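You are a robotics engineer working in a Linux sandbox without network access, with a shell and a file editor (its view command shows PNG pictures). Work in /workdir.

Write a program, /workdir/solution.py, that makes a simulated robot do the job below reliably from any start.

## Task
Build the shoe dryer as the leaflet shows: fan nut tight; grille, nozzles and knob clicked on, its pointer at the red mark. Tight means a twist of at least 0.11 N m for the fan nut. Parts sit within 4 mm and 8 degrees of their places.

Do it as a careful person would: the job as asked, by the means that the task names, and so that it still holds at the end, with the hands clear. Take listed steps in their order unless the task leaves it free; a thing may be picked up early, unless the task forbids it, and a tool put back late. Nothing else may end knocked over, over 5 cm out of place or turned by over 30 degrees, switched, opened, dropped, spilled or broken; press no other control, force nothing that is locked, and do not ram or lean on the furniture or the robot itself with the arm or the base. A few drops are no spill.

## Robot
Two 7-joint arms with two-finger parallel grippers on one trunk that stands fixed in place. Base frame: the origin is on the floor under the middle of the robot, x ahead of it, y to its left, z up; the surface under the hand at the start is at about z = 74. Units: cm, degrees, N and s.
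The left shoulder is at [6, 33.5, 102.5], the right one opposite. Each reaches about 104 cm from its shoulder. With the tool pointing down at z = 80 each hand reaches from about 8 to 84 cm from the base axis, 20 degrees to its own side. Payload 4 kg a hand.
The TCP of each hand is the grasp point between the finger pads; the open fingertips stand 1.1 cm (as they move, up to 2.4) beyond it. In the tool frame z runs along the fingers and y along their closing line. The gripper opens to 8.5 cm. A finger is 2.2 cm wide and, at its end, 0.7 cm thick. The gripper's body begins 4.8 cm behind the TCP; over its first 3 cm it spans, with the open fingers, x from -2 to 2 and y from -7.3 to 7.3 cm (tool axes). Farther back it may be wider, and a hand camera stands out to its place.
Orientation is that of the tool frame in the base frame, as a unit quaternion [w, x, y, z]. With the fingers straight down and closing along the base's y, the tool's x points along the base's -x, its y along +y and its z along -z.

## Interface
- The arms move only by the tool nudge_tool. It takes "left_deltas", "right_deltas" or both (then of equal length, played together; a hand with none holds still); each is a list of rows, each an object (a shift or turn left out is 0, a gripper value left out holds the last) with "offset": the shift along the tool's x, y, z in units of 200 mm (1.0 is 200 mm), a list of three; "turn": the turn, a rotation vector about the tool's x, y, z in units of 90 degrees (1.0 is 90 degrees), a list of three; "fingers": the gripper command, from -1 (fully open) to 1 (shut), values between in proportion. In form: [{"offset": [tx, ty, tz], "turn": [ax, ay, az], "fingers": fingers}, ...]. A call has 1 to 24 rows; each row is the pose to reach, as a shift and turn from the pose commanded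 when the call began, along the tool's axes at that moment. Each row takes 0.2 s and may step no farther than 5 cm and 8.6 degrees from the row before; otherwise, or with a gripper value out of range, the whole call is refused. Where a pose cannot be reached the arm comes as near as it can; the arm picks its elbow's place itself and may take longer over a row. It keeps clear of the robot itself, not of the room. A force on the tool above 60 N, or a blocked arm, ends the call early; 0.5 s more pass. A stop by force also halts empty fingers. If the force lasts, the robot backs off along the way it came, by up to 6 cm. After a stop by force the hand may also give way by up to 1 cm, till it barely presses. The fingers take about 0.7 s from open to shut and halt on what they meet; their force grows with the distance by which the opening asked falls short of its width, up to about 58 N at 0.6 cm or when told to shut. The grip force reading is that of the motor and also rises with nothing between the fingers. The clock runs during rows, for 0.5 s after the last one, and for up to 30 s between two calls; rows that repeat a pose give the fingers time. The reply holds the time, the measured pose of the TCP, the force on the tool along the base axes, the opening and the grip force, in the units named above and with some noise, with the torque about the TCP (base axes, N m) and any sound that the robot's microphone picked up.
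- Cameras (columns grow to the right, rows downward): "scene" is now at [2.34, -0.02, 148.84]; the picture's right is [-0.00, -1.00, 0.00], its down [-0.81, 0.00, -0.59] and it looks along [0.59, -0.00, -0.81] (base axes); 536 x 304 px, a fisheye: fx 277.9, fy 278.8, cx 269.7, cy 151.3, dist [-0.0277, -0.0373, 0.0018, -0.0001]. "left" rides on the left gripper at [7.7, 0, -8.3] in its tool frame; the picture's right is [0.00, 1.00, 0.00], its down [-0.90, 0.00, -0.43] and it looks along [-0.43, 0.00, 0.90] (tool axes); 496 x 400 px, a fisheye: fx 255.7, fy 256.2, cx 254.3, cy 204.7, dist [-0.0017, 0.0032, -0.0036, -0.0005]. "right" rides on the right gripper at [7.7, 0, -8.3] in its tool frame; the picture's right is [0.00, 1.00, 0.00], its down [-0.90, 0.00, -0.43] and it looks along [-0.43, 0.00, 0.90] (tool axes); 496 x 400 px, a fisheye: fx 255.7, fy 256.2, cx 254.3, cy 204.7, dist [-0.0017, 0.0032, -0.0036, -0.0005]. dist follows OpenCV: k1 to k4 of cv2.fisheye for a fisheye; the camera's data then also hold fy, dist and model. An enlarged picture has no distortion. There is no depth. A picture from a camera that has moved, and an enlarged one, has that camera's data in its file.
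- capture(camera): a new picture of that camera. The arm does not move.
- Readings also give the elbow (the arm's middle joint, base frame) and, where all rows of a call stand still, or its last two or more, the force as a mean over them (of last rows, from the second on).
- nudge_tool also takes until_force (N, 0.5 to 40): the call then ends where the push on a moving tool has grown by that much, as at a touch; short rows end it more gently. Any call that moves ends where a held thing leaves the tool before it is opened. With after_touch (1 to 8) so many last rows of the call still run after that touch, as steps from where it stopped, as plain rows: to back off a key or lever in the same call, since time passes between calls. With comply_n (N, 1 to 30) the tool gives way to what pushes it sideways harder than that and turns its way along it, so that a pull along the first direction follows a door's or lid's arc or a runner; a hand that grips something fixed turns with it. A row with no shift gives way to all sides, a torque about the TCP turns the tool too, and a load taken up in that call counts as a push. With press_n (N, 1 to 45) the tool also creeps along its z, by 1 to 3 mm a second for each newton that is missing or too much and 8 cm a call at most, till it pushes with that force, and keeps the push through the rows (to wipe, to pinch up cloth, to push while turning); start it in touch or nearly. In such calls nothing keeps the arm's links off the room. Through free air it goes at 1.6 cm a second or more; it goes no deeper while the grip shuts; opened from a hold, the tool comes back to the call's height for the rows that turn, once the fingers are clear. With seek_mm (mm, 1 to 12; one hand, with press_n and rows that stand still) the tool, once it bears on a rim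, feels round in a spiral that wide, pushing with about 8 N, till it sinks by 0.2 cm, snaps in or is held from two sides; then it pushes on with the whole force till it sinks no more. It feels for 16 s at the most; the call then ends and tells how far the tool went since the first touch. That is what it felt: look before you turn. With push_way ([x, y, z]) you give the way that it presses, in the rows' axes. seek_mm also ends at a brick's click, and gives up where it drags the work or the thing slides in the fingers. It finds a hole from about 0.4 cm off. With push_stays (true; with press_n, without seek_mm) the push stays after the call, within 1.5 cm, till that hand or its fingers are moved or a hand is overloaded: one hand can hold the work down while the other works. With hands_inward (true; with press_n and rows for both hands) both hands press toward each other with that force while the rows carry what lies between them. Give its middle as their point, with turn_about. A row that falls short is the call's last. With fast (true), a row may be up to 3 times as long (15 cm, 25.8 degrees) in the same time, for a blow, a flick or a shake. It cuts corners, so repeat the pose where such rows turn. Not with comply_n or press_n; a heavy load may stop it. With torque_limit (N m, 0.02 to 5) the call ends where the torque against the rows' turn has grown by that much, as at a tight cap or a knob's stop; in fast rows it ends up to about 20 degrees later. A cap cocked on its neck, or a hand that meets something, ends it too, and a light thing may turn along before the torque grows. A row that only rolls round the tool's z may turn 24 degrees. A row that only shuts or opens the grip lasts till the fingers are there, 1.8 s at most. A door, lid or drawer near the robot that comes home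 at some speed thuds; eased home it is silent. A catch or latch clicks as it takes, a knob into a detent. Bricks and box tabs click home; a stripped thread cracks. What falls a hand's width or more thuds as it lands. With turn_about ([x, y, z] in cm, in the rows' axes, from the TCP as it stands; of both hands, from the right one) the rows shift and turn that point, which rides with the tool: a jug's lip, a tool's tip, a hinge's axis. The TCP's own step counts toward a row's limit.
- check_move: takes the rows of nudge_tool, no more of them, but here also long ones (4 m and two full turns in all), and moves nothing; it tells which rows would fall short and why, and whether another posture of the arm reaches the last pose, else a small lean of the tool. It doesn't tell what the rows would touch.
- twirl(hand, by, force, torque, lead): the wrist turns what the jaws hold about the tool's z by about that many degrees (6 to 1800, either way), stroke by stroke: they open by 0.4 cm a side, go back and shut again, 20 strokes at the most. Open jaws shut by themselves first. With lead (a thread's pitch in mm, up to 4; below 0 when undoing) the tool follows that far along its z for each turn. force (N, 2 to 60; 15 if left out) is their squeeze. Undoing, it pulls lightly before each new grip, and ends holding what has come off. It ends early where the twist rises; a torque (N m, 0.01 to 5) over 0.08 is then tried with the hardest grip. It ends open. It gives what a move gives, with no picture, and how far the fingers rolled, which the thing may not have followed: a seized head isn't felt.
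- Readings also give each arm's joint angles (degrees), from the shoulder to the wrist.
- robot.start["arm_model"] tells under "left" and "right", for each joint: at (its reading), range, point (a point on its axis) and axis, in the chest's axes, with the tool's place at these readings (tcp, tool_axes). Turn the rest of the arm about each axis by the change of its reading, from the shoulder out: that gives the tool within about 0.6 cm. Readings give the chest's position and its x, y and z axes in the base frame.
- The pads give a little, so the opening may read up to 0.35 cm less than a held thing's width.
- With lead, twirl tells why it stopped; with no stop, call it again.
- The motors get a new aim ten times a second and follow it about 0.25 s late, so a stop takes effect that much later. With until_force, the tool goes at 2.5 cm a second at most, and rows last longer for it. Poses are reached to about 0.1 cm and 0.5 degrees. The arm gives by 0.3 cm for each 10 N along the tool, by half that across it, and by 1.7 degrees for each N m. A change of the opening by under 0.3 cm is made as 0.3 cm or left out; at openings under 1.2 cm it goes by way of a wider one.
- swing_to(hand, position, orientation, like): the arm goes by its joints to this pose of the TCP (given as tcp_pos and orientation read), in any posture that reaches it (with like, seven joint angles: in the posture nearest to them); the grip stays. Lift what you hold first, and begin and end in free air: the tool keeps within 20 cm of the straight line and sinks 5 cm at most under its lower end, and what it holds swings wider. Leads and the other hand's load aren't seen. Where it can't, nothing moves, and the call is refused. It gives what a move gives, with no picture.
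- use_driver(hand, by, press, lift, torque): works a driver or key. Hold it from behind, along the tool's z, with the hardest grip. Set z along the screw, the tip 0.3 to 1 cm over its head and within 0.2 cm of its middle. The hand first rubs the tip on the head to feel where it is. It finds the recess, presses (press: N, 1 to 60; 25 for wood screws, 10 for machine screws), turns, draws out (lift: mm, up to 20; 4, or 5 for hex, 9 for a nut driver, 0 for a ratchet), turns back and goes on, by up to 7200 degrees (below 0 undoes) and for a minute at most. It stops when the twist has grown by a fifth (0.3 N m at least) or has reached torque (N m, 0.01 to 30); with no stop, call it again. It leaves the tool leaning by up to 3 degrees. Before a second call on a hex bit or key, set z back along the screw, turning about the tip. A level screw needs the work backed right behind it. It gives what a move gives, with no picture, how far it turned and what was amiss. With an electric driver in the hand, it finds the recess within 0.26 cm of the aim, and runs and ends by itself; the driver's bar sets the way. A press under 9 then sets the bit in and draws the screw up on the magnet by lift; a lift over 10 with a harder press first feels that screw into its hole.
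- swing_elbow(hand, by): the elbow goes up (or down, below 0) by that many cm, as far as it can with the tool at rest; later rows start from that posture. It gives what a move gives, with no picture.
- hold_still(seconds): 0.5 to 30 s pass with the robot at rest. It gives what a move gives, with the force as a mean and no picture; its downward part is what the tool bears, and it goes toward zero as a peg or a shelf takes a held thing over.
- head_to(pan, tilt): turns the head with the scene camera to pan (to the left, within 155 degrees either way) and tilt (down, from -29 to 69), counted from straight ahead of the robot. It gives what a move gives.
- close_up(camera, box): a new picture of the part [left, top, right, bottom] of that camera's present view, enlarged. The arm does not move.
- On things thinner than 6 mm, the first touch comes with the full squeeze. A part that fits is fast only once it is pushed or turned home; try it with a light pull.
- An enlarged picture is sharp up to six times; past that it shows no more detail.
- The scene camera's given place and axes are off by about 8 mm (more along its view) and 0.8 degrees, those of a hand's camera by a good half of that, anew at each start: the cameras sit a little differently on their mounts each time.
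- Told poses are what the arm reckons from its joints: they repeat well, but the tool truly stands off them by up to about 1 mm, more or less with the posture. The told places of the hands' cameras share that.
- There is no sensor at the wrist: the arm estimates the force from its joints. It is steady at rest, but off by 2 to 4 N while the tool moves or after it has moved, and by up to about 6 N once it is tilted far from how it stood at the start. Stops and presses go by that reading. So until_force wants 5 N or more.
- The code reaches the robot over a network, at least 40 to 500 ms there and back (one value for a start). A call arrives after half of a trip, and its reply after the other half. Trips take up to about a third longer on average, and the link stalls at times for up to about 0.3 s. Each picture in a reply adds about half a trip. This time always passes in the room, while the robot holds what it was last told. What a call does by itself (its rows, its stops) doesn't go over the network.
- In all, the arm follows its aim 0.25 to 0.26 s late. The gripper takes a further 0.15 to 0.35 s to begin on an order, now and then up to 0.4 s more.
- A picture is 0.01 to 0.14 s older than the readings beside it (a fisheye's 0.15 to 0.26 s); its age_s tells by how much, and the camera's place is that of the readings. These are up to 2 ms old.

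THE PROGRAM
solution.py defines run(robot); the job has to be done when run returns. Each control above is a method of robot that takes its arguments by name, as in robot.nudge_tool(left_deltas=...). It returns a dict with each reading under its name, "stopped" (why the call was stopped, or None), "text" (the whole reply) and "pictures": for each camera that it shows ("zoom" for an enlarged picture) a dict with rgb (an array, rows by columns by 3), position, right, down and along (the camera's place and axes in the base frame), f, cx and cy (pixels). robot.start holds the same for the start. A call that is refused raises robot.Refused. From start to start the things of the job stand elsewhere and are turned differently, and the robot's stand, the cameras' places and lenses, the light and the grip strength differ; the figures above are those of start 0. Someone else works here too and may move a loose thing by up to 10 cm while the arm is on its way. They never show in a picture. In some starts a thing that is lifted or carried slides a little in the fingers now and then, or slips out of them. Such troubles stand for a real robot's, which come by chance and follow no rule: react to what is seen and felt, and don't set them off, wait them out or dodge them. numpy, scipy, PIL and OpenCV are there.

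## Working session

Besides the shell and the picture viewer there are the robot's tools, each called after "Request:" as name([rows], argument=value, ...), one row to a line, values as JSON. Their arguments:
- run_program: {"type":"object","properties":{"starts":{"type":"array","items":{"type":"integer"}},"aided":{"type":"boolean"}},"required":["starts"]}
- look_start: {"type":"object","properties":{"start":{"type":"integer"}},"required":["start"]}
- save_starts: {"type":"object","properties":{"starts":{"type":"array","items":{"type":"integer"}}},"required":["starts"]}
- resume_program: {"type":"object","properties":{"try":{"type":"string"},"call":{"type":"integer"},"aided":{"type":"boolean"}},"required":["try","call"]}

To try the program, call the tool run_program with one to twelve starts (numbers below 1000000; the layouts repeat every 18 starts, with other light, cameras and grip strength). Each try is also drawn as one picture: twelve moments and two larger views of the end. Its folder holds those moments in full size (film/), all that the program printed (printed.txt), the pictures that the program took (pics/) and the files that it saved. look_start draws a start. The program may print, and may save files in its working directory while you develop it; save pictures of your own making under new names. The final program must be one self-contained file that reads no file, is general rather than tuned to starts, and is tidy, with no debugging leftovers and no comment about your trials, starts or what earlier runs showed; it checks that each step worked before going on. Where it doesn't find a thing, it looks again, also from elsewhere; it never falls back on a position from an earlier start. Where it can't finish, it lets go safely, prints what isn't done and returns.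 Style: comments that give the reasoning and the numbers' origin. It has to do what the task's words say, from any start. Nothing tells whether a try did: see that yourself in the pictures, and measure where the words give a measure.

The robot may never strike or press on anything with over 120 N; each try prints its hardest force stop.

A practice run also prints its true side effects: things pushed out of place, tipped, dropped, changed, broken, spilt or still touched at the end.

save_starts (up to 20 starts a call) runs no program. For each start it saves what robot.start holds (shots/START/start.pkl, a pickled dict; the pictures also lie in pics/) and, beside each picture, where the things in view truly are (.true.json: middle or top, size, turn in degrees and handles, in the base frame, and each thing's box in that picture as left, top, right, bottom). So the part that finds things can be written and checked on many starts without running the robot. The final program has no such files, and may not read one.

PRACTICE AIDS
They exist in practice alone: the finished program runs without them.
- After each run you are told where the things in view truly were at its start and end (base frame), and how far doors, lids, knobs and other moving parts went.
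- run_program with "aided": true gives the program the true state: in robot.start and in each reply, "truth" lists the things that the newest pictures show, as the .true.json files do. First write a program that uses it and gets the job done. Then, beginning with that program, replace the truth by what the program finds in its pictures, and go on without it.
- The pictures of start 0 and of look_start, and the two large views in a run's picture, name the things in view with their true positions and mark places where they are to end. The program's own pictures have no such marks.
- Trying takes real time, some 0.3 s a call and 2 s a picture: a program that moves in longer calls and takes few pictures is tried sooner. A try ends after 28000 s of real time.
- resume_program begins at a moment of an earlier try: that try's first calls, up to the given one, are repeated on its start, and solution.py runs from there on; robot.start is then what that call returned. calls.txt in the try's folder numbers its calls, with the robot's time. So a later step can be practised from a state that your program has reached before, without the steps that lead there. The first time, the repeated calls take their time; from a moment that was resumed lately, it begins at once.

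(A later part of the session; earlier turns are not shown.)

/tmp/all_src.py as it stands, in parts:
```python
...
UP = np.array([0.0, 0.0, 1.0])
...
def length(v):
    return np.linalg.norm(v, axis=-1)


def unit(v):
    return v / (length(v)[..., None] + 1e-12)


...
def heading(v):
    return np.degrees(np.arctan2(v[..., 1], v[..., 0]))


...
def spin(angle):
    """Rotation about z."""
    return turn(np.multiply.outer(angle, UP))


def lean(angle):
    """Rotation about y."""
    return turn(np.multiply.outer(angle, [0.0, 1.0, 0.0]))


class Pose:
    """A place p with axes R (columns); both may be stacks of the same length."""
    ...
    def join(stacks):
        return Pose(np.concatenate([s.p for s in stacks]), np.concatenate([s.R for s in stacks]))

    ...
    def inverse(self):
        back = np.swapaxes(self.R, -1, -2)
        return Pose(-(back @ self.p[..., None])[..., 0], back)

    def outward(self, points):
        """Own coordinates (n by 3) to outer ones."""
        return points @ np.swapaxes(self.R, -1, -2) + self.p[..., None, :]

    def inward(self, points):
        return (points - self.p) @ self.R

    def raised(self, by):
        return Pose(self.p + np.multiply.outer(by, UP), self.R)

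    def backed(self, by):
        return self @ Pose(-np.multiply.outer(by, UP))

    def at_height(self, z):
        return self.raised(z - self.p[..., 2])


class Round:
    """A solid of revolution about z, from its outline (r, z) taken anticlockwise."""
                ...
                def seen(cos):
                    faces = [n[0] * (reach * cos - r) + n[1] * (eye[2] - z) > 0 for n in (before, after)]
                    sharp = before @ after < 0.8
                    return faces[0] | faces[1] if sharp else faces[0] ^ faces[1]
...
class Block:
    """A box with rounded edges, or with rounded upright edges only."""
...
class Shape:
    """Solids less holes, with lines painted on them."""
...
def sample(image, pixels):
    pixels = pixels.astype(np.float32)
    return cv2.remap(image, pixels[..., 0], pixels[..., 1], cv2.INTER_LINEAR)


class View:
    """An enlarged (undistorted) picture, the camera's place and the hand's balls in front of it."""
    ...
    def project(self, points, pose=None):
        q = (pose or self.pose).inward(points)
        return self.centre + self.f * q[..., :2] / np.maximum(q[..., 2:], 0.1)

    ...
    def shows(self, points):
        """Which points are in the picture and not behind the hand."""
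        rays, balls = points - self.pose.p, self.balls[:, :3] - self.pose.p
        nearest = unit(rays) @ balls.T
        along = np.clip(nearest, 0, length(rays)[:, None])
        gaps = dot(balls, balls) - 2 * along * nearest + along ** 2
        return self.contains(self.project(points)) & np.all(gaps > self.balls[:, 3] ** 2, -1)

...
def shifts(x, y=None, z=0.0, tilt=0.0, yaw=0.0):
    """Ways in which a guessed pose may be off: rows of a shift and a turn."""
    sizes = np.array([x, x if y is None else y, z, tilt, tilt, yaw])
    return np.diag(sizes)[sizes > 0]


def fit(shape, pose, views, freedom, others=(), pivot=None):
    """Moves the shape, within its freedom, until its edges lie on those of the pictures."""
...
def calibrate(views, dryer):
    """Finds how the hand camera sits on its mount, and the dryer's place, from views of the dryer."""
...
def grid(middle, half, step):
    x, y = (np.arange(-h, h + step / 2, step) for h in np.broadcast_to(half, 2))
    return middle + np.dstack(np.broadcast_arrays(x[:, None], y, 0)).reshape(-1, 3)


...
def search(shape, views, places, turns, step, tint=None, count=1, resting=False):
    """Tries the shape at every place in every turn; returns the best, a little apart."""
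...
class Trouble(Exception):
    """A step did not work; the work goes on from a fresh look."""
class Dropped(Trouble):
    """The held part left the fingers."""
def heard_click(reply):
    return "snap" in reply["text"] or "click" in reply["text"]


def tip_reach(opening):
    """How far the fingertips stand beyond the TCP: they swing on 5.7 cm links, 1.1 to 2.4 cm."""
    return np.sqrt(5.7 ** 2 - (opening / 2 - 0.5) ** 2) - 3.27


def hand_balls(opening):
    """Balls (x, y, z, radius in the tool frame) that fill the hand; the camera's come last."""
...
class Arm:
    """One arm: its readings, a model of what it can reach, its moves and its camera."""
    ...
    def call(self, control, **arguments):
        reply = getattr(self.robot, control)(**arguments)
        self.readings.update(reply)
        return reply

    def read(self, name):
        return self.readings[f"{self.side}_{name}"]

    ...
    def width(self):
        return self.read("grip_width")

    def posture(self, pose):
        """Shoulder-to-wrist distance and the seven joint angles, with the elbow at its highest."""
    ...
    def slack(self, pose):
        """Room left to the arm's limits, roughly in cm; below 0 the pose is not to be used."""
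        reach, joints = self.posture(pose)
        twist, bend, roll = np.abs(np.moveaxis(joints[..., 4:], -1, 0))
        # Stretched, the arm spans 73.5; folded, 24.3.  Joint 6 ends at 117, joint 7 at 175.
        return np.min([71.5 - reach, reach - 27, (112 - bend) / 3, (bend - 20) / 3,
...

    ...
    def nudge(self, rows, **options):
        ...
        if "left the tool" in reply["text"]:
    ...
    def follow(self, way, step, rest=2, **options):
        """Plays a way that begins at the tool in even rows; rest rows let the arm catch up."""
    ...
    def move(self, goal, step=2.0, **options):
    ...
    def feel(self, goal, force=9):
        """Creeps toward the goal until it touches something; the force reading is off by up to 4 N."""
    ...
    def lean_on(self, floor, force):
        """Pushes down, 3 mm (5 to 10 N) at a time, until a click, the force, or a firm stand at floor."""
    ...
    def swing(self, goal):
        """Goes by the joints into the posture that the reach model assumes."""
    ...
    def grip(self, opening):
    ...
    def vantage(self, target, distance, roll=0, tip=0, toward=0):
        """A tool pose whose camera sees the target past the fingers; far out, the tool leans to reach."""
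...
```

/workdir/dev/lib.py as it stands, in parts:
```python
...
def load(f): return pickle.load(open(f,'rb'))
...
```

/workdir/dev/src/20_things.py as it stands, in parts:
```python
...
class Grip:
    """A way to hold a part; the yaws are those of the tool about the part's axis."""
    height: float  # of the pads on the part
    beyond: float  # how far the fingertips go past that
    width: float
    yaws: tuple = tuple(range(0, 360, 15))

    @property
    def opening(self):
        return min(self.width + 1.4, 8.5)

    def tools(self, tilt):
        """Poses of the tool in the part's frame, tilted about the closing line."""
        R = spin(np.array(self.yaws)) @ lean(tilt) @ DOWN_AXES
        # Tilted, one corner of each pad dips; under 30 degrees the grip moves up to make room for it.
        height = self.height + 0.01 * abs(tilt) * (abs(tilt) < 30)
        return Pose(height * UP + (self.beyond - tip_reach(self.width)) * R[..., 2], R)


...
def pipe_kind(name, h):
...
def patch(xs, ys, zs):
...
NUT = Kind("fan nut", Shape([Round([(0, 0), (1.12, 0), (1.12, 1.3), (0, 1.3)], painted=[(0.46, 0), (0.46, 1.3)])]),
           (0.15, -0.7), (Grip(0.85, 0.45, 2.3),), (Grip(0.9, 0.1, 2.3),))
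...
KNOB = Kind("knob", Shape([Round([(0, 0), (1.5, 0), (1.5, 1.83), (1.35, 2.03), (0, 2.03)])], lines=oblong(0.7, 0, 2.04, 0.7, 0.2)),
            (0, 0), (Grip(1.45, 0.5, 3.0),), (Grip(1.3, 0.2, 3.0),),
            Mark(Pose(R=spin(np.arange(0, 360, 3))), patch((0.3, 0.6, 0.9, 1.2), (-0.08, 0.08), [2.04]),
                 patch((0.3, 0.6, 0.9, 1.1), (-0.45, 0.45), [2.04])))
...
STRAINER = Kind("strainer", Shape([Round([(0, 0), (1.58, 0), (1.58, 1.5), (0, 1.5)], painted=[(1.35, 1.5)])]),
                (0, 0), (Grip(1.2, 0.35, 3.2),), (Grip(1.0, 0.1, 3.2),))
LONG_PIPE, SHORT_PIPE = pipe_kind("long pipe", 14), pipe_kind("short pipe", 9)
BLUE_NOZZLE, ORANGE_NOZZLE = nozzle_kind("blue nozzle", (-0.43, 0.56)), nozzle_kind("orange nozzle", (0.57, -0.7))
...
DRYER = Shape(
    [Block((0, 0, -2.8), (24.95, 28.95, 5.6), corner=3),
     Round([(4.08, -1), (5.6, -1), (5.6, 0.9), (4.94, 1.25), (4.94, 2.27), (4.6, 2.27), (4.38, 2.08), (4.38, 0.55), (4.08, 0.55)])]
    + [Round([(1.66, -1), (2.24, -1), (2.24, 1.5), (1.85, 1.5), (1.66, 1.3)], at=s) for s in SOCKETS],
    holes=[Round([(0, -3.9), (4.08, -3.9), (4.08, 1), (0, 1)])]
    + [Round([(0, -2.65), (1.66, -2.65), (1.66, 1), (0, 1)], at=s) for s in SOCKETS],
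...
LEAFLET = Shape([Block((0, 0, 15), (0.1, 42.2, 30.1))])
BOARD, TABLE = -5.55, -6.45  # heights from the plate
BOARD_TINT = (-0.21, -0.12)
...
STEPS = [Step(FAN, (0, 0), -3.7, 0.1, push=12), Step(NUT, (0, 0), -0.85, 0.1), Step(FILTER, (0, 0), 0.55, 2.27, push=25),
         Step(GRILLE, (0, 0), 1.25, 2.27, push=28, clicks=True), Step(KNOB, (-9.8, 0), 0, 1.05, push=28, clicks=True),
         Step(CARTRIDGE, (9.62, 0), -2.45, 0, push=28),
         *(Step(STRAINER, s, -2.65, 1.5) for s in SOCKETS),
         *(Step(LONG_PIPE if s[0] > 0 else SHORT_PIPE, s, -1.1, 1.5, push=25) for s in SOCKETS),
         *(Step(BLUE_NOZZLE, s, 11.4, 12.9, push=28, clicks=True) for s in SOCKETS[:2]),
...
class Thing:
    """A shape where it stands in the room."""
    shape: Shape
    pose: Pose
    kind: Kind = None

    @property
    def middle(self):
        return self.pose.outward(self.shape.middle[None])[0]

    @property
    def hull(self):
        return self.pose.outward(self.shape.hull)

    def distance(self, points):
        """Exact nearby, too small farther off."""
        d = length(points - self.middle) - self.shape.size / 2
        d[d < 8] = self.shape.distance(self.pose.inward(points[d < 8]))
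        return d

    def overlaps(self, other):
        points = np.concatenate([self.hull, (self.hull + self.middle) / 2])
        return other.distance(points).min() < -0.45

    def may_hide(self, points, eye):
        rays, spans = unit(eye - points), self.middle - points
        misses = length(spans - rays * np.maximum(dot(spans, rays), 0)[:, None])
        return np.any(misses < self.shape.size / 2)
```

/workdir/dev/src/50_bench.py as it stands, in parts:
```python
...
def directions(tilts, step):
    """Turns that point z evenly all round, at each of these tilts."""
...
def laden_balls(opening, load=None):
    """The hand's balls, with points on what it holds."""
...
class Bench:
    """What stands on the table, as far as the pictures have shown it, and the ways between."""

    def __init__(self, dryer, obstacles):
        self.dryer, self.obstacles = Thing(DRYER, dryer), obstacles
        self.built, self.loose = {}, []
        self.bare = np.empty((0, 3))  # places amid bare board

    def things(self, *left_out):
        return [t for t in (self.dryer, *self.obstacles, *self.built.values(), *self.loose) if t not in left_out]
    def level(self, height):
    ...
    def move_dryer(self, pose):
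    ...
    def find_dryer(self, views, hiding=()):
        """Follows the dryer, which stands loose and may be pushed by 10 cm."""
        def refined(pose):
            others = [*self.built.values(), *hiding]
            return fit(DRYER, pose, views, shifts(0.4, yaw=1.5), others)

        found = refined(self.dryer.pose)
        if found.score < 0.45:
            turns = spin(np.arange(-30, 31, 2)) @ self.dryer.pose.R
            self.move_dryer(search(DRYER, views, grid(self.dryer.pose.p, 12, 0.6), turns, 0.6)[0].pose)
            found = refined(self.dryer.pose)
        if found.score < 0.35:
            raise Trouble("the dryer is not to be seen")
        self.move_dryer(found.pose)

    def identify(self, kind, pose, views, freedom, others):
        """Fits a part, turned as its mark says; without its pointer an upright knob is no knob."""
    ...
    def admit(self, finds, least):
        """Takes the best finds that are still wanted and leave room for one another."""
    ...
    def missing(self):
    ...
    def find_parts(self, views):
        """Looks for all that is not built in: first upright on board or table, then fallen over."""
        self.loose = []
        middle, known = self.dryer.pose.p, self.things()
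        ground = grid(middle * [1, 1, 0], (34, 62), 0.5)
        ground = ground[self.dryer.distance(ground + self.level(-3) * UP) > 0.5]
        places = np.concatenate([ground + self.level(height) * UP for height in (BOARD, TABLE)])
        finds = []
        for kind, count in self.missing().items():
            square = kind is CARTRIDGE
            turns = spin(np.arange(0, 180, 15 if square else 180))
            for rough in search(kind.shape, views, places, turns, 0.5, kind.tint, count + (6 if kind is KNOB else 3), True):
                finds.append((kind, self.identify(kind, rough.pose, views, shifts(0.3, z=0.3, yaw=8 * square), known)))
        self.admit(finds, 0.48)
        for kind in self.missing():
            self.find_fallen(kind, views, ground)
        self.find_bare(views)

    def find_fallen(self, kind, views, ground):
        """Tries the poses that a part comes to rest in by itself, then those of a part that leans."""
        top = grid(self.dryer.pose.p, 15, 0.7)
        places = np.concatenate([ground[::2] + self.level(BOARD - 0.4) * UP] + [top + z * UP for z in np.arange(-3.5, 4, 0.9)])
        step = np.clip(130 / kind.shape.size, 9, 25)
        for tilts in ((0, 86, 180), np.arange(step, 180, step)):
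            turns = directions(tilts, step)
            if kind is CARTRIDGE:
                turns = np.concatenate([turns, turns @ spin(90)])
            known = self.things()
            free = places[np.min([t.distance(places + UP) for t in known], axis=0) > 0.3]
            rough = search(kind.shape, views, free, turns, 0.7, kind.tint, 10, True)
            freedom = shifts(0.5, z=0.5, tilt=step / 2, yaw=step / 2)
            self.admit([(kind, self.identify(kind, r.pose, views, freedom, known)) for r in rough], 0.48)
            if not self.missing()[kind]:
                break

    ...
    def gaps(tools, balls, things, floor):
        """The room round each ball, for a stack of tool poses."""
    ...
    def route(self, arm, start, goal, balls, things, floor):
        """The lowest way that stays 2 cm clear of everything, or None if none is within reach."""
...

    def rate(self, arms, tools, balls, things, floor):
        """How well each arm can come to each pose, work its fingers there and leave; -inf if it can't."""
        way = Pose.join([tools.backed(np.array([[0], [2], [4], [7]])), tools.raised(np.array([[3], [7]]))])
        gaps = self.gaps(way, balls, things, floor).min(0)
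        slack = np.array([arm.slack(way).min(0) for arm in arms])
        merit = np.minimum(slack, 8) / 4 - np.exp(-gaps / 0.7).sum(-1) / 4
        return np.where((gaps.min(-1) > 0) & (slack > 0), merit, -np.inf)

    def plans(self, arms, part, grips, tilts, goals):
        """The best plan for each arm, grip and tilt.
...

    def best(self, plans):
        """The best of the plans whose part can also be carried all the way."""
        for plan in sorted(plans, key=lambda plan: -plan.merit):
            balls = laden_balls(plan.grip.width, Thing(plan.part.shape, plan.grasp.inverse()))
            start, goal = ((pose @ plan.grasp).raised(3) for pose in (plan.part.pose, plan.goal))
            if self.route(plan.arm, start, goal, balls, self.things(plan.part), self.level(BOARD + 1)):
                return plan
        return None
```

```bash
cd /workdir/dev/src; python3 - <<'E'
p='50_bench.py';s=open(p).read()
s=s.replace("shifts(0.3, z=0.3, yaw=8 * square)","shifts(0.45, z=0.3, yaw=8 * square)")
s=s.replace('''        self.admit(finds, 0.48)
        for kind in self.missing():
            self.find_fallen(kind, views, ground)
''','''        self.admit([(kind, f) for kind, f in finds if abs(f.pose.p[2] - self.level(BOARD)) < 0.4], 0.58)
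        for kind in self.missing():
            self.find_fallen(kind, views, ground, [find for find in finds if find[0] is kind])
''')
s=s.replace("def find_fallen(self, kind, views, ground):","def find_fallen(self, kind, views, ground, doubtful):")
s=s.replace("self.admit([(kind, self.identify(kind, r.pose, views, freedom, known)) for r in rough], 0.48)","self.admit(doubtful + [(kind, self.identify(kind, r.pose, views, freedom, known)) for r in rough], 0.48)")
s=s.replace('''    def rate(self''','''    def viewpoint(self, arm, part, taken):
        """A clear pose with a free sight of the part, from another side than the views taken."""
        slants = [(0, 0)] + [(22, toward) for toward in (0, 90, 180, 270)]
        tools = Pose.join([arm.vantage(part.middle, distance + part.shape.size / 2, roll, *slant)[None]
                           for distance, roll, slant in product((17, 25), range(-135, 136, 45), slants)])
        rays, others = (tools @ arm.camera).p - part.middle, self.things(part)
        lines = part.middle + np.linspace(0.1, 1, 19)[:, None, None] * rays
        sight = np.min([thing.distance(lines) for thing in others], axis=(0, 1))
        apart = np.min([length(unit(rays) - unit(v.pose.p - part.middle)) for v in taken] + [0 * sight + 0.7], axis=0)
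        merit = np.minimum(sight, 2) / 2 + 3 * apart - length(rays) / 30 - np.abs(arm.posture(tools)[1][:, 6]) / 600
        room = self.gaps(tools, hand_balls(arm.width), self.things(), self.level(BOARD)).min(-1)
        return tools[np.argmax(merit - 10 * (room < 2) - 10 * (arm.slack(tools) < 0))]

    def rate(self''')
open(p,'w').write(s)
p='20_things.py';s=open(p).read()
s=s.replace('''    holes=[Round([(0, -3.9), (4.08, -3.9), (4.08, 1), (0, 1)])]''','''    holes=[Round([(0, -3.9), (4.08, -3.9), (4.08, 1), (0, 1)]), Block((9.62, 0, 0), (2.6, 5.3, 4.9))]''')
s=s.replace('''    @property
    def pose(self):
        return Pose((*self.at, self.seat))
''','''    @property
    def pose(self):
        return Pose((*self.at, self.seat))

    @property
    def fall(self):
        """The fingers can't follow a strainer into its socket: it is let go just under the rim."""
        return self.rim - 0.4 - self.seat if self.kind is STRAINER else 0
''')
open(p,'w').write(s)
E
cat > 60_job.py <<'E'


# ---------------------------------------------------------------------------- the job

class Job:
    """Takes the steps in order; after any trouble it looks the bench over and goes on from there."""

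    def __init__(self, robot):
        self.robot, readings = robot, dict(robot.start)
        self.arms = [Arm(robot, side, readings) for side in ("left", "right")]
        self.bench = None

    # ------------------------------------------------------------------------ moving

    def go(self, arm, goal, height=BOARD + 1):
        """Goes round all that is known, and over the given height; pegs and strips stand 1 cm high."""
        bench = self.bench
        way = bench.route(arm, arm.pose, goal, laden_balls(arm.width, arm.load), bench.things(), bench.level(height))
        if way is None:
            raise Trouble(f"no clear way for the {arm.side} arm")
        reply = arm.follow(way, 2.5 if arm.load else 4.5)
        if reply["stopped"] or length(arm.pose.p - goal.p) > 1.5:
            raise Trouble(f"the {arm.side} arm was held up")

    def park(self, arm):
        if length(arm.pose.p - arm.park.p) > 2:
            self.go(arm, arm.park, BOARD + 14)

    def travel(self, arm, goal, height=BOARD + 1):
        for other in self.arms:
            if other is not arm:
                self.park(other)
        self.go(arm, goal, height)

    # ------------------------------------------------------------------------ looking

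    def look_ahead(self):
        """Finds the dryer and the leaflet roughly, with the head; the table is at about 74."""
        for pan, tilt in ((0, 55), (20, 48), (-20, 48), (0, 65)):
            self.robot.head_to(pan=pan, tilt=tilt)
            near, wide = (View(self.robot.close_up(camera="scene", box=box)["pictures"]["zoom"], Pose(), (0, 0), np.empty((0, 4)))
                          for box in ([150, 50, 390, 250], [130, 20, 440, 270]))
            rough = search(DRYER, [near], grid(np.array([55, 0, 74 - TABLE]), (20, 28), 0.8), spin(np.arange(0, 180, 4)), 0.8)[0]
            # Only the slot tells one end from the other; the dial is meant to face the user.
            poses = [rough.pose @ Pose(R=spin(angle)) for angle in (0, 180)]
            found = max((fit(DRYER, pose, [near], shifts(0.6, z=0.6, tilt=1, yaw=3)) for pose in poses), key=lambda f: f.score)
            if found.score > 0.45:
                card = search(LEAFLET, [wide], grid(np.array([80, 0, 74]), (25, 60), 1), spin(np.arange(-20, 21, 3)) @ lean(31),
                              1, resting=True)[0]
                dryer = Pose(found.pose.p, spin(heading(found.pose.R[:, 0]))).at_height(74 - TABLE)
                return Bench(dryer, [Thing(LEAFLET, card.pose)] if card.score > 0.3 else [])
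        raise Trouble("the dryer is not to be seen")

    def overview(self, arm, out=0):
        """Pictures of the arm's half of the table, from over the tallest part; out widens the round."""
        views = []
        for x, y in ((-13, 14), (-13 - out, 38 + out), (7 + out, 38 + out), (7 + out, 14 - out)):
            target = self.bench.dryer.pose.p + (x, y * arm.sign, BOARD)
            self.travel(arm, arm.vantage(target, 41), BOARD + 14)
            views.append(arm.view())
        return views

    def tune_camera(self, arm, views):
        """Learns the camera's errors of place and colour from the dryer, seen from all round."""
        bench, close = self.bench, []
        for how in ((30, 135), (24, 45, 18, 90), (20, 0, 20), (24, -45, 18, -90), (30, -135)):
            self.travel(arm, arm.vantage(bench.dryer.pose.p, *how))
            close.append(arm.view())
        arm.mount, pose, miss = calibrate(close + views, bench.dryer.pose)
        if miss > 1:
            raise Trouble(f"the {arm.side} camera's pictures of the dryer disagree")
        bench.move_dryer(pose)
        plate = pose.outward(patch((-2, 0, 2), (-11, -9, 9, 11), [0]))
        arm.white = np.median(np.concatenate([sample(v.tint, v.project(plate)[None])[0][v.shows(plate)] for v in close]), axis=0)
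        for view in views:
            view.tint -= np.float32(arm.white)

    def begin(self):
        for arm in self.arms:
            arm.grip(0)
            arm.swing(arm.park)
        self.bench, views = self.look_ahead(), []
        for arm in self.arms:
            own = self.overview(arm)
            self.tune_camera(arm, own)
            views += own
        self.bench.find_dryer(views)
        self.bench.find_parts(views)

    def survey(self, kind):
        """Finds everything anew, and looks farther out if no part of this kind is seen."""
        views = []
        for out in (0, 14):
            for arm in self.arms:
                arm.grip(0)
                views += self.overview(arm, out)
            self.bench.find_dryer(views)
            self.bench.find_parts(views)
            if not self.bench.missing()[kind]:
                break

    def examine(self, part):
        """Finds just how a part lies that is not standing plainly on the board."""
        bench, kind, views = self.bench, part.kind, []
        arm = min(self.arms, key=lambda arm: length(arm.shoulder - part.middle))
        arm.grip(0)
        for _ in range(3):
            self.travel(arm, bench.viewpoint(arm, part, views))
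            views.append(arm.view(part.middle + patch(*[(-1, 1)] * 3) * (part.shape.size / 3 + 1.5)))
        step = np.clip(100 / kind.shape.size, 8, 20)
        low = np.r_[part.middle[:2], part.hull[:, 2].min()]
        places = np.concatenate([grid(low + z * UP, 2, 0.4) for z in np.arange(-1, 1.1, 0.4)])
        turns = directions(np.linspace(0, 180, int(180 / step) + 1), step)
        poses = [part.pose, search(kind.shape, views, places, turns, 0.4, kind.tint, 1, True)[0].pose]
        over = Pose(kind.shape.middle, lean(180)) @ Pose(-kind.shape.middle)
        freedom = shifts(0.4, z=0.4, tilt=step / 2, yaw=step / 2)
        found = max((bench.identify(kind, pose, views, freedom, bench.things(part)) for pose in poses + [p @ over for p in poses]),
                    key=lambda f: f.score - f.pose.tilt / 5000)
        if found.score < 0.4:
            raise Trouble(f"the {kind.name} is not where it was seen")
        part.pose, part.examined = found.pose, True

    # ------------------------------------------------------------------------ taking

    def pick(self, plan):
        """Takes a last look from over the part, grips it, and checks the width."""
        arm, part, bench = plan.arm, plan.part, self.bench
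        arm.grip(plan.grip.opening)
        self.travel(arm, (part.pose @ plan.grasp).backed(7))
        freedom = shifts(0.6, z=0.03, yaw=5 * bool(part.kind.mark))
        found = fit(part.shape, part.pose, [arm.view(part.hull)], freedom, bench.things(part))
        if found.score < 0.4:
            raise Trouble(f"the {part.kind.name} is not where it was seen")
        part.pose = found.pose
        tool = part.pose @ plan.grasp
        arm.move(tool.backed(4.5))
        for _ in range(2):  # a first stop may be the force reading's own error
            arm.feel(tool)
            short = tool.inward(arm.pose.p)
            if length(short) < 0.25:
                break
        else:
            tips = arm.pose.outward(hand_balls(arm.width)[[0, 1, 13, 14], :3])
            bench.obstacles += [Thing(BUMP, Pose(tip)) for tip in tips]
            raise Trouble(f"the fingers met something beside the {part.kind.name}")
        arm.grip(0)
        if abs(arm.width - plan.grip.width + 0.1) > 0.4:
            raise Trouble(f"the fingers did not get the {part.kind.name}")
        # The pads centre the part between them; only along them does the tool's own miss remain.
        bench.loose.remove(part)
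        arm.load = Thing(part.shape, Pose(-short * [1, 0, 1]) @ plan.grasp.inverse(), part.kind)

    def carry(self, plan, goal):
        """Lifts the part off its peg or out from between its neighbours, and brings it to the goal."""
        arm = plan.arm
        arm.move(arm.pose.raised(2), step=0.8, rest=0)
        self.travel(arm, goal @ arm.load.pose.inverse())
        self.check_hold(plan)

    @staticmethod
    def check_hold(plan):
        if plan.arm.width < plan.grip.width - 0.7:
            raise Dropped(f"the {plan.part.kind.name} slipped out of the fingers")

    def see_load(self, plan, view):
        """A held part can slide along the fingers and tip between them; this finds out how it sits."""
        arm, kind = plan.arm, plan.part.kind
        tool = arm.pose
        freedom = shifts(0.12, 0.03, 0.7) @ np.kron(np.eye(2), tool.R.T)
        freedom = np.r_[freedom, [np.r_[0, 0, 0, 6 * tool.R[:, 1]]]]
        if kind is KNOB:
            freedom = np.r_[freedom, shifts(0, yaw=4)]
        found = fit(kind.shape, tool @ arm.load.pose, [view], freedom, pivot=plan.grip.height * UP)
        if found.score > 0.35:
            arm.load.pose = tool.inverse() @ found.pose
        return Thing(kind.shape, tool @ arm.load.pose)

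    def let_go(self, plan):
        arm = plan.arm
        part = Thing(arm.load.shape, arm.pose @ arm.load.pose, arm.load.kind)
        arm.grip(min(plan.grip.width + 1, 8.5))
        arm.load = None
        arm.move(arm.pose.backed(7), step=1.5)
        return part

    # ------------------------------------------------------------------------ fitting

    def aim(self, plan, step):
        """Sees the held part and its place in one picture, so that the camera's errors cancel."""
        arm, bench = plan.arm, self.bench
        spun = bench.seat(step).inverse() @ plan.goal
        view = arm.view(np.r_[(arm.pose @ arm.load.pose).outward(arm.load.shape.hull),
                              bench.seat(step).at_height(bench.level(0)).outward(patch((-7, 7), (-7, 7), [0]))])
        part = self.see_load(plan, view)
        found = fit(DRYER, bench.dryer.pose, [view], shifts(0.4, yaw=0.3), [part, *bench.things(bench.dryer)], step.pose.p)
        if found.score < 0.35:
            raise Trouble("the dryer is not where it was seen")
        bench.move_dryer(found.pose)
        seat = bench.seat(step)
        for pipe in (bench.built[s] for s in STEPS if s.at == step.at and 0 < step.seat and s.kind in PIPES):
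            # A pipe has some play in its socket.
            found = fit(pipe.shape, pipe.pose, [view], shifts(0.05, tilt=1), [part, *bench.things(pipe)], np.zeros(3))
            seat = Pose(found.pose.p + found.pose.axis * (step.rim - STEPS[10].seat), seat.R).at_height(seat.p[2])
        return seat @ Pose(R=spun.R) @ arm.load.pose.inverse()

    def lower(self, arm, step, tool):
        """Brings the part into the mouth of its place; tool is the pose that would seat it."""
        rim = step.rim - step.seat
        arm.move(tool.raised(rim + 0.7), step=1)
        end = tool.raised(step.fall - 0.5)
        clicked = heard_click(arm.feel(end))
        if step.kind is not NUT and arm.pose.p[2] > tool.p[2] + rim - 0.3:
            way = list(-arm.pose.R[2])
            clicked |= heard_click(arm.nudge([{}] * 2, press_n=10, seek_mm=4, push_way=way))
            if arm.pose.p[2] > tool.p[2] + rim - 0.3:
                raise Trouble(f"the {step.kind.name} does not go in")
        return clicked

    def tighten(self, arm):
        """Runs the nut down its 1.25 mm thread to 0.15 N m, a third over what is asked."""
        for _ in range(8):
            if "rose" in arm.call("twirl", hand=arm.side, by=1800, force=30, torque=0.15, lead=1.25)["text"]:
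                return
        raise Trouble("the nut does not come tight")

    def inspect(self, arm, step, part):
        """Checks in a picture that the part is in its place, and gives how far it stands proud."""
        bench, seat = self.bench, self.bench.seat(step)
        view = arm.view(np.r_[part.hull, seat.outward(part.shape.hull)])
        half = (step.rim - step.seat) / 2
        freedom = shifts(0.06, z=half + 0.3, tilt=1.0 * (step.kind in PIPES), yaw=6 * (step.kind is KNOB))
        found = fit(part.shape, Pose(seat.p + half * UP, part.pose.R), [view], freedom, bench.things(), np.zeros(3))
        if found.score < 0.3:
            raise Trouble(f"the {step.kind.name} is not in its place")
        part.pose = found.pose
        return found.pose.p[2] - seat.p[2]

    def press(self, arm, step, part):
        """Pushes on the part's top with the fingertips, which can't slide as a grip does."""
        opening, R = 1.8 * (step.kind in PIPES), arm.pose.R
        arm.grip(opening)
        corner = np.array([-np.sign(R[2, 0]) * (abs(R[2, 0]) > 0.08), 0, tip_reach(opening)])  # the tips' lowest
        height = part.shape.hull[:, 2].max() * UP
        top, home = (Pose(pose.outward(height[None])[0] - R @ corner, R) for pose in (part.pose, self.bench.seat(step)))
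        arm.move(top.raised(1))
        clicked = heard_click(arm.feel(top.raised(-1.5)))
        if step.push and not clicked:
            clicked = arm.lean_on(home.p[2] - 0.3 * step.clicks, 48)
        arm.move(arm.pose.backed(7), step=1.5)
        return clicked

    def install(self, plan, step):
        arm, bench = plan.arm, self.bench
        self.pick(plan)
        self.carry(plan, plan.goal.at_height(bench.level(max(step.rim, 1) + 2.5)))
        tool = self.aim(plan, step)
        clicked = self.lower(arm, step, tool)
        if step.kind is NUT:
            self.tighten(arm)
        elif step.push and not clicked:
            clicked = arm.lean_on(tool.p[2], step.push)
        part = self.let_go(plan)
        proud = self.inspect(arm, step, part)
        if step.kind is not NUT and (proud > 0.3 or step.clicks and not clicked):
            self.press(arm, step, part)
            proud = self.inspect(arm, step, part)
        if proud > 0.3:
            raise Trouble(f"the {step.kind.name} stands {proud:.1f} cm proud")
        bench.built[step] = part

    def right(self, plan):
        """Sets a part down on a bare spot, turned as the plan says."""
        arm, bench = plan.arm, self.bench
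        self.pick(plan)
        self.carry(plan, plan.goal.raised(3.5))
        self.see_load(plan, arm.view((arm.pose @ arm.load.pose).outward(arm.load.shape.hull)))
        tool = plan.goal @ arm.load.pose.inverse()
        arm.move(tool.raised(1), step=1)
        arm.feel(tool.raised(-0.5), force=6)
        bench.loose.append(self.let_go(plan))

    # ------------------------------------------------------------------------ the order of work

    def advance(self, step):
        """Does the step, or something that brings it nearer."""
        bench, kind = self.bench, step.kind
        parts = [part for part in bench.loose if part.kind is kind]
        if not parts:
            raise Trouble(f"no {kind.name} is to be seen")
        for part in parts:
            if part.pose.tilt < 1 and abs(part.pose.p[2] - bench.level(BOARD)) < 0.4:
                part.pose = part.pose.at_height(bench.level(BOARD))
            elif not part.examined:
                self.examine(part)

        def seats(grip, tilt):
            return bench.seat(step).raised(step.fall) @ Pose(R=spin(np.array(grip.yaws) - grip.yaws[0]))

        plan = bench.best(plan for part in parts if part.pose.tilt < 40
                          for plan in bench.plans(self.arms, part, kind.grips, (0, 10, 19, 28), seats))
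        if plan:
            return self.install(plan, step)
        plan = bench.best(plan for part in parts for plan in bench.rightings(self.arms, part))
        if plan:
            return self.right(plan)
        raise Trouble(f"no {kind.name} can be gripped")

    def recover(self, trouble):
        """Puts down what is still held, and lets what fell come to rest."""
        for arm in self.arms:
            if arm.load:
                arm.grip(min(arm.width + 1.5, 8.5))
                arm.load = None
        self.robot.hold_still(seconds=3)

    def work(self):
        self.begin()
        for step in STEPS:
            for _ in range(8):
                try:
                    self.advance(step)
                except Trouble as trouble:
                    print(f"{trouble}; looking again")
                    self.recover(trouble)
                    self.survey(step.kind)
                if step in self.bench.built:
                    break
            else:
                raise Trouble(f"the {step.kind.name} could not be fitted")


def run(robot):
    job = Job(robot)
    try:
        job.work()
    except (Trouble, robot.Refused) as trouble:
        left = [step.kind.name for step in STEPS if not job.bench or step not in job.bench.built]
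        print(f"Stopped: {trouble}.  Not fitted: {', '.join(left)}.")
    else:
        print("The shoe dryer is built.")
    for arm in job.arms:
        job.park(arm)
E
python3 - <<'E'
p='20_things.py';s=open(p).read()
s=s.replace('''    kind: Kind = None

    @property
    def middle''','''    kind: Kind = None
    examined: bool = False

    @property
    def middle''')
s=s.replace('''LONG_PIPE, SHORT_PIPE = pipe_kind("long pipe", 14), pipe_kind("short pipe", 9)''','''PIPES = LONG_PIPE, SHORT_PIPE = pipe_kind("long pipe", 14), pipe_kind("short pipe", 9)''')
s=s.replace("BOARD, TABLE =","BUMP = Shape([Block((0, 0, 0), (1, 1, 1), rounding=0.5)])  # whatever a fingertip has met\nBOARD, TABLE =")
open(p,'w').write(s)
p='50_bench.py';s=open(p).read()
s=s.replace('''    def best(self, plans):''','''    def rightings(self, arms, part):
        """Plans that stand a part up on bare board; one that is upside down is first laid on its side."""
        room = np.min([t.distance(self.bare + 1.5 * UP) for t in self.things(part)], axis=0) - part.shape.size / 4
        merit, spots = np.minimum(room, 6) - length(self.bare - part.middle) / 8, []
        for _ in range(6 if len(merit) else 0):
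            spots.append(self.bare[np.argmax(merit)])
            merit[length(self.bare - spots[-1]) < 6] = -np.inf

        def goals(grip, tilt):
            turns = spin(np.arange(0, 360, 30)) @ lean(-90 * np.sign(tilt) * (abs(tilt) > 90)) @ spin(-grip.yaws[0])
            lifts = -(turns[:, 2] @ part.shape.hull.T).min(1)
            poses = Pose(np.outer(lifts, UP) - (turns @ part.shape.middle) * [1, 1, 0], turns)
            return Pose.join([Pose(spot) @ poses for spot in spots])

        tilts = (30, 45, 60, 75) if part.pose.tilt < 135 else (125, 135, 150)
        if spots:
            yield from self.plans(arms, part, part.kind.waists, tilts + tuple(-t for t in tilts), goals)

    def best(self, plans):''')
open(p,'w').write(s)
E
cat > ../t_plan.py <<'E'
import sys;sys.path.insert(0,'/workdir/dev')
from lib import *
KINDS={s.kind.name:s.kind for s in STEPS}
st=load('/workdir/shots/0/start.pkl')
for s in map(int,sys.argv[1:]):
    bp,bR,L,bare=load(f'/tmp/bench{s}.pkl');t=time.time()
    B=Bench(Pose(bp,bR),[Thing(LEAFLET,Pose(bp+[18,-30,TABLE],lean(31)))]);B.bare=bare
    B.loose=[Thing(KINDS[n].shape,Pose(p,R),KINDS[n]) for n,p,R in L]
    arms=[Arm(None,x,dict(st)) for x in('left','right')];at={a:a.park for a in arms};o=[]
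    for step in STEPS:
      for _ in range(3):
        parts=[p for p in B.loose if p.kind is step.kind]
        for p in parts:
            if p.pose.tilt<1: p.pose=p.pose.at_height(B.level(BOARD))
        seats=lambda grip,tilt:B.seat(step).raised(step.fall)@Pose(R=spin(np.array(grip.yaws)-grip.yaws[0]))
        P=B.best(pl for p in parts if p.pose.tilt<40 for pl in B.plans(arms,p,step.kind.grips,(0,10,19,28),seats));r=P is None
        if r: P=B.best(pl for p in parts for pl in B.rightings(arms,p))
        if not P: o.append(step.kind.name+' NONE');break
        a=P.arm;g=P.part.pose@P.grasp;e=P.goal@P.grasp
        w=B.route(a,at[a],g.backed(7),laden_balls(P.grip.opening),B.things(),B.level(BOARD+1))
        w2=B.route(a,g.raised(2),(P.goal.at_height(B.level(max(step.rim,1)+2.5)) if not r else P.goal.raised(3.5))@P.grasp,laden_balls(P.grip.width,Thing(P.part.shape,P.grasp.inverse())),B.things(P.part),B.level(BOARD+1))
        at[a]=e.backed(7)
        w3=B.route(a,at[a],a.park,laden_balls(3),B.things(),B.level(BOARD+14))
        o.append(f"{'RIGHT ' if r else ''}{step.kind.name[:4]}:{a.side[0]}{180-P.grasp.tilt:.0f}({a.posture(g)[1][6]:.0f},{a.posture(e)[1][6]:.0f})m{P.merit:.0f}"+('' if w else ' NOWAY1')+('' if w2 else ' NOWAY2')+('' if w3 else ' NOWAY3'))
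        P.part.pose=P.goal.raised(-step.fall*(not r))
        if not r: B.loose.remove(P.part);B.built[step]=P.part;break
    print(s,f'{time.time()-t:.0f}s',' '.join(o))
E
cd /workdir; (python3 dev/t_find.py 7 11 > /tmp/o1 2>&1 & python3 dev/t_find.py 8 13 > /tmp/o2 2>&1; wait); grep -h -o "^[0-9]* [0-9]*s missing [^|]*\|[a-z]* [0-9.]*[^,]*tilt[^,]*" /tmp/o1 /tmp/o2;  (python3 dev/t_plan.py 2 7 11 12 3 5 > /tmp/o1 2>&1 & python3 dev/t_plan.py 13 8 14 6 10 16 > /tmp/o2 2>&1; wait); cat /tmp/o1 /tmp/o2
```

```text
7 22s missing [] bare 2725 
 orang 0.80[49.2 32.  77.3] tilt86 hd98
11 45s missing [] bare 2843 
 filte 0.69[0.27] tilt173 hd88
 orang 0.75[55.  36.6 77.5] tilt91 hd-91
8 23s missing [] bare 2760 
 orang 0.74[57.4 36.6 77.5] tilt90 hd92
13 24s missing [] bare 2983 
 short 0.59[0.35] tilt83 hd-3
2 4s fan :r0(-136,-10)m-2 fan :l10(-5,126)m-3 filt:l10(-31,125)m2 gril:r0(-134,-25)m3 knob:r10(141,-79)m-0 cart:l0(65,-30)m3 stra:r0(74,-72)m1 stra:r19(-50,-41)m0 stra:l10(-148,-107)m0 stra:l10(147,122)m-0 long:l10(113,7)m2 long:l0(-93,9)m4 shor:l0(20,85)m4 shor:l0(-101,-120)m4 blue:r10(7,22)m2 blue:l0(-83,-66)m3 oran:l0(-58,100)m3 oran:l0(-93,-135)m3
7 4s fan :r0(-118,21)m-2 fan :r0(-90,-129)m-2 filt:r10(-149,95)m1 gril:r0(-134,-9)m3 knob:r0(-40,136)m1 cart:r10(-133,80)m1 stra:r0(96,-56)m2 stra:r10(-94,0)m1 stra:r10(-15,121)m1 stra:l0(144,-131)m0 long:r28(33,-100)m1 long:l19(106,-24)m2 shor:l19(-82,-15)m2 shor:l0(-113,-131)m4 blue:r0(47,64)m3 blue:l19(-129,-2)m2 oran:r10(-3,-131)m2 RIGHT oran:l45(-30,140)m-1 oran:l0(-100,-116)m4
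11 4s fan :r0(-95,3)m-2 fan :r0(104,-132)m-2 filter NONE gril:r0(-38,3)m4 knob:r0(22,118)m2 cart:r10(120,-27)m1 stra:r10(-90,-36)m1 stra:l10(-137,5)m0 stra:l10(131,-5)m0 stra:l0(-13,-124)m1 long:l28(93,8)m-0 long:l19(82,6)m2 shor:l10(12,-5)m2 shor:l10(33,-60)m3 blue:r19(48,-21)m1 blue:l19(115,6)m1 oran:l19(119,16)m2 RIGHT oran:l45(35,136)m-1 oran:l0(-87,-109)m4
12 4s fan :r0(-114,9)m-3 fan :r10(151,-135)m-3 filt:l0(50,125)m3 gril:r0(67,-21)m3 knob:r0(-79,-44)m2 cart:r0(107,-31)m1 stra:r0(91,-67)m2 stra:l10(-135,44)m0 stra:r19(-30,132)m0 stra:l10(-141,116)m-0 long:l19(98,4)m2 long:l0(-83,4)m4 shor:l0(14,82)m4 shor:l0(-106,-126)m4 blue:r10(28,28)m3 blue:l10(137,57)m2 oran:l0(-64,97)m3 oran:l0(-100,-111)m3
3 4s fan :r0(-91,22)m-5 fan :r10(125,8)m-2 filt:r10(-111,8)m2 gril:r10(-61,8)m2 knob:r10(-136,-54)m2 cart:l10(-115,-27)m2 stra:l19(130,22)m0 stra:l10(-137,55)m1 stra:l10(139,-96)m1 stra:l0(-141,-123)m1 long:l19(-63,-1)m1 long:l10(-50,2)m3 shor:l0(-94,96)m4 shor:l0(9,-108)m3 blue:l28(132,-27)m1 blue:l10(-111,2)m2 oran:l0(-56,111)m4 oran:l0(-87,-123)m4
5 4s fan :r0(-119,5)m-2 fan :r0(144,-130)m-2 filt:l0(4,130)m2 gril:r0(-134,-25)m3 knob:r10(-144,129)m1 cart:l0(-8,-30)m3 stra:r19(-50,-96)m0 stra:l10(-148,111)m0 stra:l10(148,-108)m-0 stra:l10(152,122)m-0 long:l10(-73,7)m2 long:l0(-78,9)m4 shor:l0(20,85)m4 shor:l0(-101,-120)m4 blue:r10(7,22)m2 blue:l0(-82,-66)m3 oran:l0(-58,100)m3 oran:l0(-93,-135)m3
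13 4s fan :r0(-106,-10)m-2 fan :r10(148,-125)m-3 filt:l0(-10,130)m2 gril:r0(-130,-25)m3 knob:r10(147,89)m0 cart:l0(55,-30)m3 stra:r10(-2,-52)m1 stra:l10(-145,111)m0 stra:r19(-50,127)m0 stra:l10(148,122)m-0 long:l10(39,7)m2 long:l0(-93,9)m4 shor:l0(-100,85)m4 RIGHT shor:l75(13,146)m-3 shor:l0(-82,-120)m4 NOWAY1 blue:r10(7,22)m2 blue:l0(-82,-66)m3 oran:l0(-57,100)m3 oran:l0(-93,-135)m3
8 4s fan :r0(-108,1)m-2 fan :r0(-124,-134)m-1 filt:r10(-151,58)m1 gril:r0(-33,-14)m3 knob:r0(19,-35)m2 cart:r10(-136,75)m2 stra:r0(83,-60)m2 stra:r10(-32,-4)m1 stra:l10(143,-27)m0 stra:l10(141,98)m0 long:l28(-93,5)m0 long:l10(88,3)m3 shor:l10(50,-9)m3 shor:l0(-109,-127)m4 blue:r10(36,35)m3 blue:l10(129,3)m2 oran:l10(121,-9)m2 RIGHT oran:l45(-40,128)m-1 oran:l0(-84,-112)m4
14 4s fan :r0(-39,-6)m-2 fan :l0(58,125)m-1 filt:r10(152,67)m1 gril:r0(-127,-21)m3 knob:r0(-6,-28)m1 cart:r0(28,-31)m3 stra:r0(76,-67)m2 stra:r10(-21,7)m1 stra:r19(-30,132)m0 stra:l10(149,116)m-0 long:l19(77,4)m2 long:l0(-98,4)m4 shor:l0(-4,82)m4 shor:l0(-106,-126)m4 blue:r10(28,28)m3 blue:l10(136,57)m2 oran:l0(-64,97)m3 oran:l0(-100,-111)m3
6 4s fan :r0(-101,9)m-2 fan :l10(5,134)m-2 filt:r10(140,67)m1 gril:r0(-114,-6)m3 knob:r10(147,-119)m1 cart:r10(138,-38)m1 stra:r0(76,-67)m2 stra:r10(-21,7)m1 stra:r19(-30,132)m0 stra:l10(149,116)m-0 long:l19(117,4)m2 long:l0(-98,4)m4 shor:l0(15,82)m4 shor:l0(-106,-126)m4 blue:r10(28,28)m3 blue:l10(137,57)m2 oran:l0(-64,97)m3 oran:l0(-100,-111)m3
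10 4s fan :r0(27,1)m-2 fan :l19(-14,87)m-3 filt:r10(143,58)m1 gril:r0(-124,-14)m3 knob:r0(-51,115)m2 cart:r10(-126,-30)m2 stra:r0(97,-61)m2 stra:r10(-33,-4)m1 stra:l10(143,-45)m0 stra:l0(-144,-127)m0 long:l28(-89,5)m0 long:l10(88,3)m3 shor:l10(-45,-9)m3 shor:l0(-109,-127)m4 blue:r10(36,35)m3 blue:l10(-126,3)m2 oran:l10(-131,-9)m2 oran:l0(-105,-112)m3
16 4s fan :r0(-103,21)m-2 fan :r10(150,-125)m-3 filt:r0(-82,-129)m2 gril:r0(-104,-9)m3 knob:r0(5,-29)m2 cart:r0(157,-20)m1 stra:r0(96,-55)m2 stra:r10(-95,0)m1 stra:r10(-15,122)m1 stra:r19(40,-100)m0 long:r28(33,-100)m1 long:l19(106,-24)m2 shor:l19(-82,-15)m2 shor:l0(-114,-132)m4 blue:r0(47,65)m3 blue:l19(-129,-3)m2 oran:r10(-3,-131)m3 oran:l0(132,-117)m3
```

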